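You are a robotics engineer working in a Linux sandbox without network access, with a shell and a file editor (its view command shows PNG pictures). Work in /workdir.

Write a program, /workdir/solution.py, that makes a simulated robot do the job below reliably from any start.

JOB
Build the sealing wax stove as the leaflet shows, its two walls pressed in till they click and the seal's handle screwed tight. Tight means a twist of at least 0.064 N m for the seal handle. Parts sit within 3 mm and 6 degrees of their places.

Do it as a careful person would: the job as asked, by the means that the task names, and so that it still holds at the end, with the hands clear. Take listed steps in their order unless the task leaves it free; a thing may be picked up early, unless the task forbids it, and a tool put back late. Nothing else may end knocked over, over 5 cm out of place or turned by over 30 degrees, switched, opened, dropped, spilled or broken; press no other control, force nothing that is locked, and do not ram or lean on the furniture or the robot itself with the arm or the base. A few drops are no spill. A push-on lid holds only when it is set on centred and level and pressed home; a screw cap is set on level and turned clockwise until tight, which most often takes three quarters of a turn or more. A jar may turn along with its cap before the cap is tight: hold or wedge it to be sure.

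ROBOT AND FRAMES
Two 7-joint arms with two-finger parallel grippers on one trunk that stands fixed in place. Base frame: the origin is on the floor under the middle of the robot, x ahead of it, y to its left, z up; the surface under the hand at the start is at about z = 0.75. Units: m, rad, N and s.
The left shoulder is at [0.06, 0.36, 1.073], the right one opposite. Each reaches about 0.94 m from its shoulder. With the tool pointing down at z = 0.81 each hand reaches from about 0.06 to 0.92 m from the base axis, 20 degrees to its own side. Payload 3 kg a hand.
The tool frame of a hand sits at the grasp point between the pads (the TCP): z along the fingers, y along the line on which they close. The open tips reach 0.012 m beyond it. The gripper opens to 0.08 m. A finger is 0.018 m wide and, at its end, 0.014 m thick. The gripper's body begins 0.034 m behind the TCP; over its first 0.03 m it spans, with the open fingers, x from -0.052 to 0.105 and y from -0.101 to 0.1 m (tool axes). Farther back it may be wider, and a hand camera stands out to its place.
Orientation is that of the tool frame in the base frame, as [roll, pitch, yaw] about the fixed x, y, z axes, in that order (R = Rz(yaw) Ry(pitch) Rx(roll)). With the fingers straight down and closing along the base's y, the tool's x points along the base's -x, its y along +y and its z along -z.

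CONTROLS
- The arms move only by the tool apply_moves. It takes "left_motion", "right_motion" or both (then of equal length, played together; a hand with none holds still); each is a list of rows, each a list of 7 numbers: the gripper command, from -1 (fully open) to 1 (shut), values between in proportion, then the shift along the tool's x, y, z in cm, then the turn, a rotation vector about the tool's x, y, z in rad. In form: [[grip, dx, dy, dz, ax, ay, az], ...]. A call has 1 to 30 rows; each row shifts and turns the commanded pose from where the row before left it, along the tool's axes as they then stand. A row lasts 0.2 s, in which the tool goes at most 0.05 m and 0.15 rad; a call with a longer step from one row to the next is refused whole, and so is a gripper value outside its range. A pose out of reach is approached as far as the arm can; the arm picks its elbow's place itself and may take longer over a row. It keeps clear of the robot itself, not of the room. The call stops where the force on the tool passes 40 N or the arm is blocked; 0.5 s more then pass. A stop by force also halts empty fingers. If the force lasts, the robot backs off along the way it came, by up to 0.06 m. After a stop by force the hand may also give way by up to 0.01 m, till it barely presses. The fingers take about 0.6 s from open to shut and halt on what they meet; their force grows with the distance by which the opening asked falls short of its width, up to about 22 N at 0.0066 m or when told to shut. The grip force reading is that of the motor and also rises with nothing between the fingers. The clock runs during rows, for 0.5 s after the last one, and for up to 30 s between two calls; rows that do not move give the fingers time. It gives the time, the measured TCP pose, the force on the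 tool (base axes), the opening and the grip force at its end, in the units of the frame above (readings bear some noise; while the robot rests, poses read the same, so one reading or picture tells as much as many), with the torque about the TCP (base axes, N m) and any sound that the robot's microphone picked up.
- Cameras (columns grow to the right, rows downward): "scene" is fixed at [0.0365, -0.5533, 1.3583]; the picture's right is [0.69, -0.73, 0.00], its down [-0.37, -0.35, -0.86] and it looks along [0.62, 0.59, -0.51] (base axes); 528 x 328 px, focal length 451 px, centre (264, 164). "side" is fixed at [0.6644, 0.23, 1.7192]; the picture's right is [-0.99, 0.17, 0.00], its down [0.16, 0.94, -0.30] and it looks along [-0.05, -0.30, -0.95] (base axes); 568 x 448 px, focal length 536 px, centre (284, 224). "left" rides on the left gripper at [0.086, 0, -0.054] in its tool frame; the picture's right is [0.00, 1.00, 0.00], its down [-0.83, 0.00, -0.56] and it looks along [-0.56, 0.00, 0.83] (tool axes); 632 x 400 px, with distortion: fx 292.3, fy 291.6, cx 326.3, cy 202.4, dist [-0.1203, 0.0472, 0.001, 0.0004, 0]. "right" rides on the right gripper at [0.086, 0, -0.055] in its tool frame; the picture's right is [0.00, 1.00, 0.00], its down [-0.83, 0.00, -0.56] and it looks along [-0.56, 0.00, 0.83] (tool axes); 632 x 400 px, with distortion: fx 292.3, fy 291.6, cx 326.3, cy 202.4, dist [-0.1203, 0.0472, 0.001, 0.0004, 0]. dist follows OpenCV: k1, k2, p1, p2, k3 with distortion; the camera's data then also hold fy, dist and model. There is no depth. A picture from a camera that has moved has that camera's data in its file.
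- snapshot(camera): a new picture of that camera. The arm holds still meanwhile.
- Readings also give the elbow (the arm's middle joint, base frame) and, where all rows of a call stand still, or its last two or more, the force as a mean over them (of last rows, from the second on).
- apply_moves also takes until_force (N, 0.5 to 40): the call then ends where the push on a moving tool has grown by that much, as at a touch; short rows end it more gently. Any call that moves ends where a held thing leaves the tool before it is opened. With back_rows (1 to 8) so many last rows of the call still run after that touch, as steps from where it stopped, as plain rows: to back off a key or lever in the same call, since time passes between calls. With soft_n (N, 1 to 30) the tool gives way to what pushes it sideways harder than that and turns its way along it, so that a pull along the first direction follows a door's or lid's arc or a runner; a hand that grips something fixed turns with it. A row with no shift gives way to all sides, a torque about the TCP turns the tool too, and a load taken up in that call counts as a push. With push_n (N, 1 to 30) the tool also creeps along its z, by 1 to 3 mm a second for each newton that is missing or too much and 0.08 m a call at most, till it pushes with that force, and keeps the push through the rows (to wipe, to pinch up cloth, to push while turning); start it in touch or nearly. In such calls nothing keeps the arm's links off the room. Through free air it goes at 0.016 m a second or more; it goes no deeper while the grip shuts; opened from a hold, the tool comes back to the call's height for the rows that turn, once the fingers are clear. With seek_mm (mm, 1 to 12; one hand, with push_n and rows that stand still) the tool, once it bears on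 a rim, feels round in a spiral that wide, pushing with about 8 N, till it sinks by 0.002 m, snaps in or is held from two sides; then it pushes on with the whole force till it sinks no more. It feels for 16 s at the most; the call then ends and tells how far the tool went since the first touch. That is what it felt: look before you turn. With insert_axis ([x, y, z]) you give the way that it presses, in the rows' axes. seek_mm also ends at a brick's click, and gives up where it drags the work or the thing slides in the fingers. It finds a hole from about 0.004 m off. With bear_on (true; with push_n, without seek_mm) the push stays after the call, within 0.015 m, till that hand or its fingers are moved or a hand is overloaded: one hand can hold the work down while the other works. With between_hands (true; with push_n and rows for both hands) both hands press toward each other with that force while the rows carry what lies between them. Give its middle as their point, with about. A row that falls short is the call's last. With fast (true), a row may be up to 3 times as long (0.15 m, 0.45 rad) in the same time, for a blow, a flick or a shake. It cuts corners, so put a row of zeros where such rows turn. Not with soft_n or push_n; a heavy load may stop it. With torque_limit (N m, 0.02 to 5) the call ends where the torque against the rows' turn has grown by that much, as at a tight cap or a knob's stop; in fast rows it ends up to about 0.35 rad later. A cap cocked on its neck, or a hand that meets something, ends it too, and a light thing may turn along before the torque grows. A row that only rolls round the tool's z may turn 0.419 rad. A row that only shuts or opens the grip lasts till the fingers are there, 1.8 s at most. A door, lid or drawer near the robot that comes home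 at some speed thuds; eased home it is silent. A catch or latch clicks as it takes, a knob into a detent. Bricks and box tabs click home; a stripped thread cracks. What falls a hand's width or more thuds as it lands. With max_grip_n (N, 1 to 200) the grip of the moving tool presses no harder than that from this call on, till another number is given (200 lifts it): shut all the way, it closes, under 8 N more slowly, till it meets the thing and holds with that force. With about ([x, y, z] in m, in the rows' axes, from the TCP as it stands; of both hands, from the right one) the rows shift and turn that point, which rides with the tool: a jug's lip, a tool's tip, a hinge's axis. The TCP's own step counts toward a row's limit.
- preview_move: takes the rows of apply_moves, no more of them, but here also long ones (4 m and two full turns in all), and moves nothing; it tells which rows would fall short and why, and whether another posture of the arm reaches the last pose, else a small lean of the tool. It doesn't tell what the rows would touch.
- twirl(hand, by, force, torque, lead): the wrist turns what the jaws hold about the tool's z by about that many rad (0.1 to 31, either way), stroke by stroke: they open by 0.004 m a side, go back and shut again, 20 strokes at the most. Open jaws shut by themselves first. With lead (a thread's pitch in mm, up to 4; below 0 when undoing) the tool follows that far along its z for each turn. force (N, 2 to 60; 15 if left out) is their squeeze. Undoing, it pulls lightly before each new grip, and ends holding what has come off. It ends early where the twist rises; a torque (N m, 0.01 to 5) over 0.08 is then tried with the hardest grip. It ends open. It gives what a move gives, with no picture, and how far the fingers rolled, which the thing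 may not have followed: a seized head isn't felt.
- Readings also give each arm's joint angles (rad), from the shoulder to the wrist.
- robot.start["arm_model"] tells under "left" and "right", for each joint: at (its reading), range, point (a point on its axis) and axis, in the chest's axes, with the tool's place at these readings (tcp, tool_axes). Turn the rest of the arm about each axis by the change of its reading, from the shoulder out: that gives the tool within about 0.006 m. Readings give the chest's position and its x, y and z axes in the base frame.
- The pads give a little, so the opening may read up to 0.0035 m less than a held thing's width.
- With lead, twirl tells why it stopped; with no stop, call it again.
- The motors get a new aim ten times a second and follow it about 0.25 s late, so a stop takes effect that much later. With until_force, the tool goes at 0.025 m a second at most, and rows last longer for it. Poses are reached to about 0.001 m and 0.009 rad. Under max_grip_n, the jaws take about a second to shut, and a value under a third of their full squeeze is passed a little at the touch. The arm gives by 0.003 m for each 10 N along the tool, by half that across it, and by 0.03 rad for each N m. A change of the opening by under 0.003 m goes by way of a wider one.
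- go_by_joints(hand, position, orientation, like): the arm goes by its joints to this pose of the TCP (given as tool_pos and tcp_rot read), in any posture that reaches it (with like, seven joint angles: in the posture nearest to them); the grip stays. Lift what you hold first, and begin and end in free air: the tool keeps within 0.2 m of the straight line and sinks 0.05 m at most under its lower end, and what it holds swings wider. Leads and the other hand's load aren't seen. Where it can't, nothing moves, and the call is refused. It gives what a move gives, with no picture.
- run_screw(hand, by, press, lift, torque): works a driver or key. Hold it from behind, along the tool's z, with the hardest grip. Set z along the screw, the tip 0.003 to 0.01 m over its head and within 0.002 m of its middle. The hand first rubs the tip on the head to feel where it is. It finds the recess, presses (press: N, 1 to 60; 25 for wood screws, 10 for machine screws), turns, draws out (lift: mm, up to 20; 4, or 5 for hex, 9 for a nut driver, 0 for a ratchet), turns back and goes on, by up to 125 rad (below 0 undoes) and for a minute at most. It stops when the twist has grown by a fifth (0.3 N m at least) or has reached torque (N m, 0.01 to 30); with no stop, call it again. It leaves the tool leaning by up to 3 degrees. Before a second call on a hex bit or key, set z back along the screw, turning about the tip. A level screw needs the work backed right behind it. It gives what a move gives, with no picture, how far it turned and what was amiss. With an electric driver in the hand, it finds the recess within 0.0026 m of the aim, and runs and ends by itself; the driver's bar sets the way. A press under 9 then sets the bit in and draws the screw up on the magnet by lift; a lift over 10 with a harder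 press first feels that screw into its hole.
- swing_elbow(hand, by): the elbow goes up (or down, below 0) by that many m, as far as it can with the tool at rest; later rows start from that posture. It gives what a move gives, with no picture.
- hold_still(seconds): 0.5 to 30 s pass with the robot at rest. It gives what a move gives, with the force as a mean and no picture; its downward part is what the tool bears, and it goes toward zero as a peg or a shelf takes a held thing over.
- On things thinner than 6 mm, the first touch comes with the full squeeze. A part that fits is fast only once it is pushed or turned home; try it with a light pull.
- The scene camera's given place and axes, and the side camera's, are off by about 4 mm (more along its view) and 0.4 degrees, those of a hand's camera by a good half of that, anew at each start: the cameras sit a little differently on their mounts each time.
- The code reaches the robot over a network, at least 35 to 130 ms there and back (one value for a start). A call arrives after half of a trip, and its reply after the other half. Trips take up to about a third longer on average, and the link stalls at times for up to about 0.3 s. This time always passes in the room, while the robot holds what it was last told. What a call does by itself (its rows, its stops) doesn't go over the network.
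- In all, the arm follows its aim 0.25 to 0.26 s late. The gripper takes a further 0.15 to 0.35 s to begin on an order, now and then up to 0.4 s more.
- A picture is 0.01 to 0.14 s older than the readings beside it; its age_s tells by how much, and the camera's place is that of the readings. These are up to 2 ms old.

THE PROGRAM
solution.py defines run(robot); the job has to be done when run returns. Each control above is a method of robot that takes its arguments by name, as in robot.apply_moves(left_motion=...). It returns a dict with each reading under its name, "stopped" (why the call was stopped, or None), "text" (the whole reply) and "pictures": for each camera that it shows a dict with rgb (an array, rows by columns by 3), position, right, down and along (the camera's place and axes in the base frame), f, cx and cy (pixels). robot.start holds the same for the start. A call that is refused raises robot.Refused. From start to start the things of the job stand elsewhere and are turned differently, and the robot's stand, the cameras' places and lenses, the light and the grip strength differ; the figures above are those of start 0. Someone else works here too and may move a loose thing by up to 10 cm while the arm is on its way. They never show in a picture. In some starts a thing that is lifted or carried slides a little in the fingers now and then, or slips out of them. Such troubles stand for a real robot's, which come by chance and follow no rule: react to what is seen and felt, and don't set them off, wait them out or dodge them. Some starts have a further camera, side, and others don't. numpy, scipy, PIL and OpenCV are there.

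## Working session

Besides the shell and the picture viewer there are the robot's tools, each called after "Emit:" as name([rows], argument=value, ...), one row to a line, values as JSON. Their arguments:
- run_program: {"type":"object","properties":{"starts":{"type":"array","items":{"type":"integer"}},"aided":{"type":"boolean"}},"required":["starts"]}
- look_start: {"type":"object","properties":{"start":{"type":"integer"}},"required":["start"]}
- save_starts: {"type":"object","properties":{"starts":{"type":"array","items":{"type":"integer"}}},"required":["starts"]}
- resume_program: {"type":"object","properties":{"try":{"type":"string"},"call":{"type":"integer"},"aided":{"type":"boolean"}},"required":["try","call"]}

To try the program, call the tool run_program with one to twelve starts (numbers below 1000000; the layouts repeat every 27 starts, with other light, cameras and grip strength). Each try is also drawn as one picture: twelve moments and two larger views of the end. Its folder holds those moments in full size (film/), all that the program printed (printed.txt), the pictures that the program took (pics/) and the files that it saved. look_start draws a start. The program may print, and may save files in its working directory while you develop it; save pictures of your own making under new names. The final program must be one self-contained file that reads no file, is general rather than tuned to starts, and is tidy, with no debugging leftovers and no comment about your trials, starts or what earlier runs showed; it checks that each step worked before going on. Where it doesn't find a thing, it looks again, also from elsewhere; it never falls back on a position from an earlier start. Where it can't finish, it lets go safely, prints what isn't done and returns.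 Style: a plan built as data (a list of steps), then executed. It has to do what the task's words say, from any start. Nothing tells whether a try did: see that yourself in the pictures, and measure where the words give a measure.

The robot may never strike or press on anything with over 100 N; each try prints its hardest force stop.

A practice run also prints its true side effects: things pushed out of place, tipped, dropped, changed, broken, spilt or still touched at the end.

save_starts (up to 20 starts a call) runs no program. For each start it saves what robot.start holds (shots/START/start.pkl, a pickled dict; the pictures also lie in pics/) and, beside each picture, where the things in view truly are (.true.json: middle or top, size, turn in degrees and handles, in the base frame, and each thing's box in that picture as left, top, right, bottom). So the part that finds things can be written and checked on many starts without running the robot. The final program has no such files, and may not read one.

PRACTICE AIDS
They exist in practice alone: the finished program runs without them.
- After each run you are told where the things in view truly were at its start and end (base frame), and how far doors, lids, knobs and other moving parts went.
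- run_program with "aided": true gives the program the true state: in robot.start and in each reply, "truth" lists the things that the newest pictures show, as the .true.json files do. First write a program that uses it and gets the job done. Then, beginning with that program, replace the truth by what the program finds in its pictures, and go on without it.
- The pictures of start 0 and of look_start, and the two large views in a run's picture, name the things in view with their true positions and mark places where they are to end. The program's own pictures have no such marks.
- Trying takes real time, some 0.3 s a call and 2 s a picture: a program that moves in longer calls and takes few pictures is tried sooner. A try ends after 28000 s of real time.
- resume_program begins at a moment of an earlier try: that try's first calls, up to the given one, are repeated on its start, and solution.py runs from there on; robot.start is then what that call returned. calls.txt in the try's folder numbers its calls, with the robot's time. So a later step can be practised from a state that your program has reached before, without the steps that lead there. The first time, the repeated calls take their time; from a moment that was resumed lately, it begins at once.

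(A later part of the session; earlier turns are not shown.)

View /tmp/a.png

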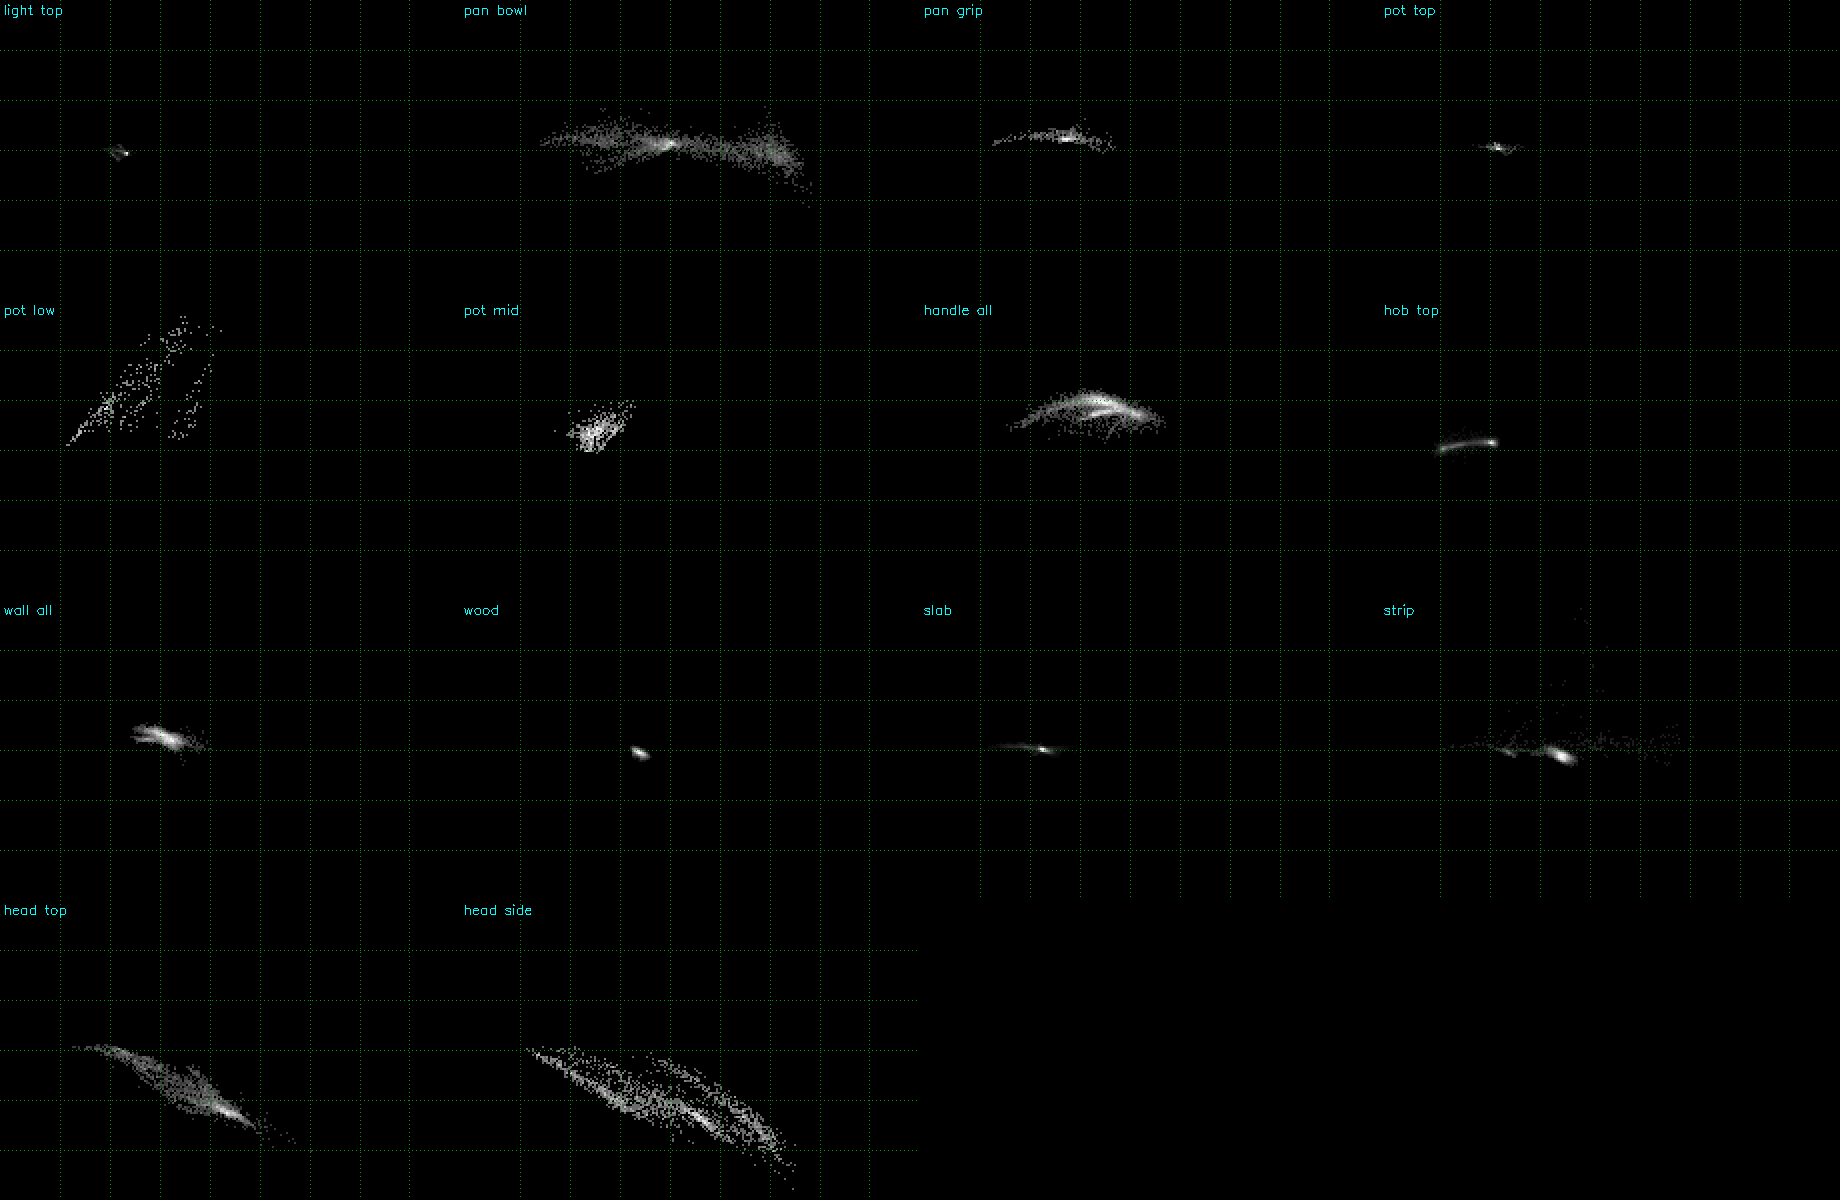

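```bash
cd /workdir && ls -la . src dev
```

```text
.:
total 40
drwxr-xr-x  8 agent agent 4096 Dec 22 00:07 .
drwxr-xr-x 22 root  root  4096 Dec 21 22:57 ..
drwxr-xr-x  2 agent agent 4096 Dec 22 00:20 dev
drwxr-xr-x  2 agent agent 4096 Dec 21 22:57 pics
drwxr-xr-x 21 agent agent 4096 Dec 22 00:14 runs
drwxr-xr-x 29 agent agent 4096 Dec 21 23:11 shots
-rw-r--r--  1 agent agent 2009 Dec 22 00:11 solution.py
drwxr-xr-x  3 agent agent 4096 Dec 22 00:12 src
drwxr-xr-x  3 agent agent 4096 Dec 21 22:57 start0
-rw-r--r--  1 agent agent  260 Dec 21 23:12 truth.py

dev:
total 108
drwxr-xr-x 2 agent agent 4096 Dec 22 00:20 .
drwxr-xr-x 8 agent agent 4096 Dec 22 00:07 ..
-rw-r--r-- 1 agent agent 1942 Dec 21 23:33 base.py
-rw-r--r-- 1 agent agent 2009 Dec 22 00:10 collect.py
-rw-r--r-- 1 agent agent 2022 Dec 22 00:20 data.py
-rw-r--r-- 1 agent agent 3227 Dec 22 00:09 dims.py
-rw-r--r-- 1 agent agent 1282 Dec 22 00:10 fake.py
-rw-r--r-- 1 agent agent 1984 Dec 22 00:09 lib.py
-rw-r--r-- 1 agent agent  893 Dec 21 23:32 m1.py
-rw-r--r-- 1 agent agent 1431 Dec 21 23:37 m2.py
-rw-r--r-- 1 agent agent 1207 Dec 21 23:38 m3.py
-rw-r--r-- 1 agent agent  764 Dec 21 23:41 m4.py
-rw-r--r-- 1 agent agent 2141 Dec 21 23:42 m5.py
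-rw-r--r-- 1 agent agent 1378 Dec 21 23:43 m6.py
-rw-r--r-- 1 agent agent 1538 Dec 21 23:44 m7.py
-rw-r--r-- 1 agent agent 4587 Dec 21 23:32 meas.py
-rw-r--r-- 1 agent agent  864 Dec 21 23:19 mont.py
-rw-r--r-- 1 agent agent 8005 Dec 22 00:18 mounts.pkl
-rw-r--r-- 1 agent agent  601 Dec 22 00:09 t1.py
-rw-r--r-- 1 agent agent  432 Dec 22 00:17 t2.py
-rw-r--r-- 1 agent agent  323 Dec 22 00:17 t3.py
-rw-r--r-- 1 agent agent 1555 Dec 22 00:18 t4.py
-rw-r--r-- 1 agent agent 2491 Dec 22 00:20 t5.py
-rw-r--r-- 1 agent agent  272 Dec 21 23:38 x25.npy

src:
total 48
drwxr-xr-x 3 agent agent 4096 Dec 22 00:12 .
drwxr-xr-x 8 agent agent 4096 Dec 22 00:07 ..
drwxr-xr-x 2 agent agent 4096 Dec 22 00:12 __pycache__
-rw-r--r-- 1 agent agent 2014 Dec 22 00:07 a_geometry.py
-rw-r--r-- 1 agent agent 6915 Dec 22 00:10 b_shapes.py
-rw-r--r-- 1 agent agent 8040 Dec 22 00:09 c_vision.py
-rw-r--r-- 1 agent agent 5182 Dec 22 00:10 d_arm.py
-rw-r--r-- 1 agent agent 4830 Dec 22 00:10 e_bench.py
```

```bash
cd /workdir && cat src/a_geometry.py src/b_shapes.py
```

```text
"""Builds the sealing wax stove.

Every part has a measured shape. The hand cameras find each part by fitting its shape to
their pictures, a planner picks a grasp that is free and in reach at both ends, and the part
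is felt into its seat and checked there before the next step begins. Units are m, rad and N;
shapes are given in mm.
"""
import itertools
import math
from dataclasses import dataclass, field

import cv2
import numpy as np
from scipy.spatial.transform import Rotation

MM = 0.001
DEG = math.pi / 180
X, Y, Z = np.eye(3)


class Trouble(Exception):
    """A step did not go as it should."""


# ---------------------------------------------------------------------------- poses

def pose(position=(0, 0, 0), turn=(0, 0, 0)):
    """A 4 x 4 pose from a position and a rotation vector."""
    matrix = np.eye(4)
    matrix[:3, :3] = cv2.Rodrigues(np.array(turn, float))[0]
    matrix[:3, 3] = position
    return matrix


def inverse(matrix):
    return np.linalg.inv(matrix)


def carry(matrix, points):
    """Points of a frame, given in the frame in which its pose is given."""
    return points @ matrix[:3, :3].T + matrix[:3, 3]


def turn_of(matrix):
    return Rotation.from_matrix(matrix[:3, :3]).as_rotvec()


def shifted(matrix, shift):
    return pose(shift) @ matrix


def nudged(matrix, shift, turn):
    """The pose shifted, and turned about its own origin, along the outer frame's axes."""
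    result = pose(turn=turn) @ matrix
    result[:3, 3] = matrix[:3, 3] + shift
    return result


def length(vector):
    return float(np.linalg.norm(vector))


def unit(vectors):
    return vectors / (np.linalg.norm(vectors, axis=-1, keepdims=True) + 1e-12)


def angle_between(a, b):
    return math.acos(np.clip(a @ b, -1, 1))


def apart(a, b):
    """Distance and angle between two poses."""
    return length(a[:3, 3] - b[:3, 3]), length(turn_of(inverse(a) @ b))


def spins(count):
    return [pose(turn=Z * 2 * math.pi * k / count) for k in range(count)]


DOWN = pose(turn=Y * math.pi)
from a_geometry import *  # dev


# ---------------------------------------------------------------------------- shapes

def regular(sides):
    """A regular outline whose sides lie at distance 1 from its middle."""
    angles = np.arange(sides) * 2 * math.pi / sides
    return np.c_[np.cos(angles), np.sin(angles)] / math.cos(math.pi / sides)


ROUND, HEXAGON = regular(48), regular(6)


class Solid:
    """A convex outline, scaled to the given size at each of a row of heights."""

    def __init__(self, outline, levels, at=(0, 0), hollow=False):
        self.outline, self.hollow, self.at = outline, hollow, np.array(at) * MM
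        self.heights, self.sizes = np.transpose(levels) * MM
        along = np.roll(outline, -1, 0) - outline
        self.sides = unit(np.c_[along[:, 1], -along[:, 0]])
        self.offsets = (self.sides * outline).sum(1)
        self.corners = np.dstack([self.sizes[:, None, None] * outline + self.at,
                                  np.repeat(self.heights[:, None], len(outline), 1)])

    def distance(self, points):
        """Roughly the distance from the surface; below zero inside."""
        x, y, z = points[..., 0] - self.at[0], points[..., 1] - self.at[1], points[..., 2]
        size = np.interp(z, self.heights, self.sizes)
        result = np.maximum(self.heights[0] - z, z - self.heights[-1])
        if self.outline is ROUND:
            return np.maximum(result, np.hypot(x, y) - size)
        for (nx, ny), offset in zip(self.sides, self.offsets):
            result = np.maximum(result, nx * x + ny * y - size * offset)
        return result

    def edges(self, grain):
        """Rows of (point, direction, normal, normal of the other face) along all edges."""
        corners, after = self.corners, np.roll(self.corners, -1, 1)
        faces = unit(np.cross(after[:-1] - corners[:-1], corners[1:] - corners[:-1]))
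        cap = np.broadcast_to(Z, faces[:1].shape)
        capped = np.vstack([-cap, -faces, cap] if self.hollow else [-cap, faces, cap])
        rings = np.stack([corners, after, capped[:-1], capped[1:]], 2)
        ribs = np.stack([corners[:-1], corners[1:], capped[1:-1], np.roll(capped[1:-1], 1, 1)], 2)
        rows = []
        for start, end, one, other in np.vstack([rings, ribs]).reshape(-1, 4, 3):
            count = max(1, round(length(end - start) / grain))
            rows += [(start + (k + 0.5) / count * (end - start), unit(end - start), one, other)
                     for k in range(count)]
        return np.array(rows)


def block(size_x, size_y, low, high, at=(0, 0), hollow=False):
    outline = np.array([(1, 1), (-1, 1), (-1, -1), (1, -1)]) * (size_x / 2, size_y / 2)
    return Solid(outline, [(low, 1), (high, 1)], at, hollow)


def drum(radius, low, high, at=(0, 0), hollow=False):
    return Solid(ROUND, [(low, radius), (high, radius)], at, hollow)


class Shape:
    """Solids less hollows, with sample points on their edges and on their skin."""

    def __init__(self, *solids, grain=2.5):
        self.solids, grain = solids, grain * MM
        corners = np.vstack([solid.corners.reshape(-1, 3) for solid in solids])
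        low, high = corners.min(0), corners.max(0)
        self.middle, self.radius = (low + high) / 2, length(high - low) / 2

        edges = np.vstack([solid.edges(grain) for solid in solids])
        outside = self.distance(edges[:, 0] + 0.4 * MM * unit(edges[:, 2] + edges[:, 3])) > 0
        self.edges = edges[outside & (self.distance(edges[:, 0]) < 0.2 * MM)]
        self.sharp = (self.edges[:, 2] * self.edges[:, 3]).sum(1) < math.cos(35 * DEG)

        ticks = [np.linspace(a + 1e-4, b - 1e-4, 2 + int((b - a) / (1.5 * grain)))
                 for a, b in zip(low, high)]
        cells = np.stack(np.meshgrid(*ticks), -1).reshape(-1, 3)
        cells = cells[abs(self.distance(cells)) < 0.75 * grain]
        self.normals = unit(np.stack([self.distance(cells + 1e-5 * axis) - self.distance(cells)
                                      for axis in (X, Y, Z)], -1))
        self.skin = cells - self.distance(cells)[:, None] * self.normals
        self.points = np.vstack([self.skin, self.edges[self.sharp, 0]])

    def distance(self, points):
        result = np.full(points.shape[:-1], np.inf)
        for solid in self.solids:
            gap = solid.distance(points)
            result = np.maximum(result, -gap) if solid.hollow else np.minimum(result, gap)
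        return result


TABLE_TOP, BOARD_TOP, SLAB_TOP = 0.75, 0.7587, 0.7783
TABLE = Shape(block(3000, 3000, -50, 0), grain=300)
BOARD = Shape(block(560, 220, -8.7, 0), grain=12)
SLAB = Shape(block(196, 100, -19.6, 0),
             block(10.8, 46.8, -8, 0.1, (-79, 0), True), block(10.8, 46.8, -8, 0.1, (-5, 0), True),
             drum(19.7, -5.5, 0.1, (-42, 0), True), drum(16.7, -6, 0.1, (62, 24), True),
             Solid(HEXAGON, [(-6, 13), (0.1, 13)], (62, -24), True), grain=4)
LIGHT = Shape(Solid(ROUND, [(0, 18.2), (16, 19.2)]))
WALL = Shape(block(10, 46, 0, 52), block(6, 19, 52, 58))
HOB = Shape(block(96, 50, 0, 4), drum(17.3, -0.1, 4.1, hollow=True),
            block(8.7, 21.5, -0.1, 4.1, (-37, 0), True), block(8.7, 21.5, -0.1, 4.1, (37, 0), True))
PAN = Shape(Solid(ROUND, [(0, 13.4), (11, 16.8)]), drum(20.5, 11, 21), block(7, 26.5, 13.3, 20, (0, -32.2)),
            Solid(ROUND, [(2, 12.3), (10.2, 15), (11.8, 18.3), (21.1, 18.3)], hollow=True))
POT = Shape(drum(16, 0.7, 29))
HEAD = Shape(Solid(HEXAGON, [(1.2, 12.4), (14, 12.4)]), Solid(ROUND, [(14, 3.6), (21, 3.6), (23.2, 2.9)]),
             grain=2)
HANDLE = Shape(Solid(ROUND, [(0, 10.4), (11.5, 10.5), (17.6, 7.3), (26, 7.3), (42, 12.4), (55.7, 12.4),
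                             (62, 9)]))
LEAFLET = Shape(block(420, 60, 0, 292, (0, 30)), grain=12)

PALM = Shape(block(56, 204, -100, -34), block(24, 38, -84, -46, (-41, 0)),
             block(37, 29, -82, -45, (92, 0)), block(50, 10, -100, -70, (52, 0)),
             drum(52, -250, -100), drum(40, -140, -108, (35, 35)), grain=7)
FINGER = Shape(block(18, 15.5, -8, 12, (0, 7.75)), block(19, 20, -16, -8, (0, 12)),
               block(21, 24, -34, -16, (0, 17)), grain=3)


@dataclass
class Body:
    """A shape at a pose."""
    shape: Shape
    pose: np.ndarray

    @property
    def middle(self):
        return carry(self.pose, self.shape.middle)

    def distance(self, points):
        near = np.linalg.norm(points - self.middle, axis=-1) < self.shape.radius + 0.02
        result = np.full(near.shape, 0.02)
        if near.any():
            result[near] = self.shape.distance(carry(inverse(self.pose), points[near]))
        return result


def fingers(tool, opening):
    return [Body(FINGER, tool @ side @ pose(Y * opening / 2)) for side in spins(2)]


def points_of(bodies):
    return np.vstack([carry(body.pose, body.shape.points) for body in bodies])


def clearance(points, bodies):
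    return min([float(body.distance(points).min()) for body in bodies], default=1.0)
```

```bash
cd /workdir && cat src/c_vision.py src/d_arm.py
```

```text
from b_shapes import *  # dev


# ---------------------------------------------------------------------------- pictures

def sample(image, pixels):
    """The image's values at these pixel positions."""
    flat = np.ascontiguousarray(pixels, np.float32).reshape(-1, 2)
    grid = np.resize(flat, (len(flat) // 1024 + 1, 1024, 2))
    values = cv2.remap(image, grid, None, cv2.INTER_LINEAR, borderMode=cv2.BORDER_REPLICATE)
    return values.reshape(-1, *image.shape[2:])[:len(flat)].reshape(pixels.shape[:-1] + image.shape[2:])


class View:
    """A picture with its camera; a hand's picture also knows the fingers that it shows."""

    def __init__(self, picture, arm=None):
        self.arm, self.rgb = arm, picture["rgb"]
        self.given = pose(picture["position"])
        self.given[:3, :3] = Rotation.from_matrix(
            np.transpose([picture["right"], picture["down"], picture["along"]])).as_matrix()
        self.focal = np.array([picture["f"], picture.get("fy", picture["f"])])
        self.centre = np.array([picture["cx"], picture["cy"]])
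        self.lens = picture.get("dist", [0] * 5)
        self.tool = arm.tool if arm else None
        self.fingers = fingers(arm.tool, arm.width) if arm else []
        image = cv2.GaussianBlur(self.rgb.astype(np.float32), (0, 0), 0.6)
        image *= 100 / np.median(image.mean(2))
        dx, dy = (cv2.Scharr(image, -1, *order) / 32 for order in ((1, 0), (0, 1)))
        self.slopes = np.dstack([(dx * dx).sum(2), (dx * dy).sum(2), (dy * dy).sum(2)])

    @property
    def camera(self):
        return self.given @ self.arm.mount if self.arm else self.given

    def image_of(self, points):
        """Pixel positions of points given in the camera's frame."""
        depth = np.maximum(points[..., 2], 1e-3)
        x, y = points[..., 0] / depth, points[..., 1] / depth
        k1, k2, p1, p2, k3 = self.lens
        r = x * x + y * y
        gain = 1 + r * (k1 + r * (k2 + r * k3))
        bent = [x * gain + 2 * p1 * x * y + p2 * (r + 2 * x * x),
                y * gain + 2 * p2 * x * y + p1 * (r + 2 * y * y)]
        return np.clip(np.stack(bent, -1) * self.focal + self.centre, -1000, 2000)

    def project(self, points):
        return self.image_of(carry(inverse(self.camera), points))

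    def holds(self, pixels):
        rows, columns = self.rgb.shape[:2]
        x, y = pixels[..., 0], pixels[..., 1]
        return (x > 6) & (x < columns - 7) & (y > 3) & (y < rows - 4)

    def hidden(self, points, bodies):
        """Which points lie behind one of the bodies or behind a finger."""
        eye = self.camera[:3, 3]
        rays, result = unit(eye - points), np.zeros(len(points), bool)
        for body in bodies + self.fingers:
            along = ((body.middle - points) * rays).sum(1)
            passing = np.linalg.norm(points + along[:, None] * rays - body.middle, axis=1)
            radius = body.shape.radius
            near = (passing < radius) & (along > -radius) & ~result
            if near.any():
                steps = np.maximum(along[near] - radius, 0)[:, None] \
                    + np.arange(1.5 * MM, min(2 * radius, 0.12), 2 * MM)
                track = points[near, None] + steps[..., None] * rays[near, None]
                result[near] = (body.shape.distance(carry(inverse(body.pose), track)) < -0.25 * MM).any(1)
        return result

    def outline(self, body, scene):
        """The body's edge samples that this picture should show."""
        edges = body.shape.edges
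        sight = unit(carry(inverse(body.pose), self.camera[:3, 3]) - edges[:, 0])
        one, other = (edges[:, 2] * sight).sum(1), (edges[:, 3] * sight).sum(1)
        edges = edges[np.where(body.shape.sharp, np.maximum(one, other) > 0, one * other < 0)]
        points = carry(body.pose, edges[:, 0])
        shown = self.holds(self.project(points))
        return edges[shown][~self.hidden(points[shown], [body] + scene)]

    def trace(self, edges, placed):
        """Pixel positions and picture normals of edges, for a pose in the camera's frame."""
        pixels = self.image_of(carry(placed, edges[:, 0]))
        along = unit(self.image_of(carry(placed, edges[:, 0] + 1e-4 * edges[:, 1])) - pixels)
        return pixels, along[:, ::-1] * (1, -1)

    def contrast(self, pixels, normals):
        """How steeply the picture changes along the normals, and not across them."""
        xx, xy, yy = np.moveaxis(sample(self.slopes, pixels), -1, 0)
        x, y = normals[..., 0], normals[..., 1]
        along = np.maximum(x * x * xx + 2 * x * y * xy + y * y * yy, 0)
        return np.maximum(np.sqrt(along) - 1.5 * np.sqrt(np.maximum(xx + yy - along, 0)), 0)

    def nearest_edges(self, pixels, normals, reach):
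        """How far along each normal the picture has an edge, and how clear that edge is."""
        steps = np.arange(-reach - 2, reach + 2.1, 0.5)
        profile = self.contrast(pixels[:, None] + steps[:, None] * normals[:, None], normals[:, None])
        clear = profile / (profile + 15)
        peaks = (profile >= np.roll(profile, 1, 1)) & (profile >= np.roll(profile, -1, 1))
        peaks[:, [0, -1]] = False
        merit = peaks * clear * np.exp(-0.5 * (steps / reach) ** 2)
        best = merit.argmax(1)
        top = profile[np.arange(len(best)), best]
        crest = np.maximum(profile - 0.6 * top[:, None], 0) * (abs(steps - steps[best, None]) < 1.6)
        found = merit.max(1) > 0
        return crest @ steps / (crest.sum(1) + 1e-9), found * top ** 2 / (top ** 2 + 25)


def align(shape, views, scene, model, spread, reaches):
    """Finds the numbers for which model(numbers, view), the shape's pose in the camera's frame,
    lays its edges on those of the pictures. Their spread says how far they may be from zero."""
    spread = np.array(spread, float)
    numbers, free = np.zeros(len(spread)), np.flatnonzero(spread)
    for reach in reaches:
        slopes, misses, weights = [], [], []
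        for view in views:
            placed = model(numbers, view)
            edges = view.outline(Body(shape, view.camera @ placed), scene)
            pixels, normals = view.trace(edges, placed)
            miss, weight = view.nearest_edges(pixels, normals, reach)
            moved = [view.image_of(carry(model(numbers + 1e-5 * step, view), edges[:, 0]))
                     for step in np.eye(len(spread))[free]]
            slopes.append(((np.array(moved) - pixels) * normals).sum(2).T / 1e-5)
            misses.append(miss)
            weights.append(weight)
        slopes, misses, weights = np.vstack(slopes), np.hstack(misses), np.hstack(weights)
        step, prior = np.zeros(len(free)), 1 / spread[free] ** 2
        for scale in (reach, reach / 2, reach / 3, reach / 3):
            trust = weights / (1 + ((misses - slopes @ step) / scale) ** 2) / reach ** 2
            step = np.linalg.solve(slopes.T @ (slopes * trust[:, None]) + np.diag(prior),
                                   slopes.T @ (trust * misses) - prior * numbers[free])
        numbers[free] += step
    return numbers


def refine(body, views, scene, spread, reaches=(5, 3, 2, 1.5, 1.5), axes=np.eye(3)):
    """The body, moved so that it fits the pictures; spread is for shifts and turns about the axes."""
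    centred, back = body.pose @ pose(body.shape.middle), pose(-body.shape.middle)

    def moved(numbers):
        return nudged(centred, axes @ numbers[:3], axes @ numbers[3:]) @ back

    def model(numbers, view):
        return inverse(view.camera) @ moved(numbers)

    return Body(body.shape, moved(align(body.shape, views, scene, model, spread, reaches)))


def support(body, views, scene):
    """The share of the body's edges that the pictures show where they should be."""
    shares = []
    for view in views:
        pixels, normals = view.trace(view.outline(body, scene), inverse(view.camera) @ body.pose)
        miss, weight = view.nearest_edges(pixels, normals, 1.5)
        shares.append(weight / (1 + (miss / 0.9) ** 4))
    shares = np.hstack(shares)
    return shares.sum() / (len(shares) + 5)
from a_geometry import *  # dev


# ---------------------------------------------------------------------------- arms

class Arm:
    """One arm: its readings, its kinematics and its plain moves."""

    LEAST_BEND = 0.75

    def __init__(self, robot, side):
        self.robot, self.side = robot, side
        self.outward = 1 if side == "left" else -1
        model = robot.start["arm_model"][side]
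        chest = pose(robot.start["chest position"])
        chest[:3, :3] = np.transpose(robot.start["chest axes"])
        self.zero = np.array(model["at"])
        self.points = carry(chest, np.array(model["point"]))
        self.axes = unit(np.array(model["axis"]) @ chest[:3, :3].T)
        self.low, self.high = np.transpose(model["range"]) + [[0.12], [-0.12]]
        self.low[3] = self.LEAST_BEND
        self.opening = 0.08
        self.mount = np.eye(4)
        self.sounds = []
        self.note(robot.start)
        self.first_tool = self.tool

    def note(self, reply):
        self.reply = reply
        self.tool = pose(reply[self.side + "_tool_pos"])
        self.tool[:3, :3] = Rotation.from_euler("xyz", reply[self.side + "_tcp_rot"]).as_matrix()
        self.joints = np.array(reply[self.side + "_joint angles"])
        self.force = np.array(reply[self.side + "_force"])
        self.width = reply[self.side + "_gripper_width"]
        self.sounds += [line for line in reply["text"].splitlines() if line.startswith("heard")]
        return reply

    def forward(self, joints):
        """The tool's pose at these joint angles, and its Jacobian."""
        chain, points, axes = np.eye(4), np.empty((7, 3)), np.empty((7, 3))
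        for k, angle in enumerate(joints - self.zero):
            points[k], axes[k] = carry(chain, self.points[k]), chain[:3, :3] @ self.axes[k]
            link = pose(turn=self.axes[k] * angle)
            link[:3, 3] = self.points[k] - link[:3, :3] @ self.points[k]
            chain = chain @ link
        tool = chain @ self.first_tool
        return tool, np.hstack([np.cross(axes, tool[:3, 3] - points), axes]).T

    def posture(self, goal):
        """Elbow-up joint angles that reach the pose with some room to spare, or None."""
        reach = goal[:3, 3] - 0.2 * goal[:3, 2] - self.points[0]
        if length(reach) > 0.84:
            return None
        heading = -self.outward * math.atan2(reach[1], reach[0])
        joints = np.array([heading, 0.4, 0.0, 1.8, 0.0, 1.0, 0.0])
        tool, _ = self.forward(joints)
        roll = -self.outward * turn_of(inverse(tool) @ goal)[2]
        joints[6] = (roll - self.low[6] + 0.4) % (2 * math.pi) + self.low[6] - 0.4
        for _ in range(40):
            joints = np.clip(joints, self.low, self.high)
            tool, jacobian = self.forward(joints)
            miss = np.r_[goal[:3, 3] - tool[:3, 3], turn_of(goal @ inverse(tool))]
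            if length(miss) < 1e-3:
                return joints
            spread = jacobian.T @ np.linalg.inv(jacobian @ jacobian.T + 1e-4 * np.eye(6))
            wish = -0.5 * joints * [0, 0, 1, 0, 0.3, 0, 0]
            step = spread @ (miss - jacobian @ wish) + wish
            joints = joints + step * min(1.0, 0.5 / length(step))
        return None

    def bearing(self, tool):
        """The tool's position, its lean, and its yaw as counted within the wrist's range."""
        lean = unit(np.cross(-Z, tool[:3, 2])) * angle_between(-Z, tool[:3, 2])
        yaw = turn_of(pose(turn=-lean) @ tool @ DOWN)[2]
        reach = tool[:3, 3] - self.points[0]
        middle = math.atan2(reach[1], reach[0]) - self.outward * math.pi / 4
        return np.r_[tool[:3, 3], lean, middle + (yaw - middle + math.pi) % (2 * math.pi) - math.pi]

    def path(self, stations, pace=0.045):
        """One pose for each row on the way from here through the stations."""
        poses = []
        for a, b in itertools.pairwise(map(self.bearing, [self.tool, *stations])):
            change = b - a
            count = math.ceil(max(length(change[:3]) / pace, (length(change[3:6]) + abs(change[6])) / 0.14))
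            for at in np.linspace(a, b, count + 1)[1:]:
                poses.append(pose(at[:3], at[3:6]) @ pose(turn=Z * at[6]) @ DOWN)
        return poses

    def rows(self, poses, still=0):
        steps = [inverse(a) @ b for a, b in itertools.pairwise([self.tool, *poses])] + [np.eye(4)] * still
        return [[1 - self.opening / 0.04, *map(float, step[:3, 3] * 100), *map(float, turn_of(step))]
                for step in steps]

    def play(self, rows, **options):
        """Runs the rows and tells why they were stopped, if they were."""
        for first in range(0, len(rows), 30):
            reply = self.note(self.robot.apply_moves(**{self.side + "_motion": rows[first:first + 30]}, **options))
            if reply["stopped"]:
                return reply["stopped"]
        return None

    def can_follow(self, poses):
        rows = self.rows(poses)[:30]
        return not rows or "short" not in self.robot.preview_move(**{self.side + "_motion": rows})["text"]

    def set_opening(self, opening, **options):
        self.opening = min(opening, 0.08)
        self.play(self.rows([], still=1), **options)
```

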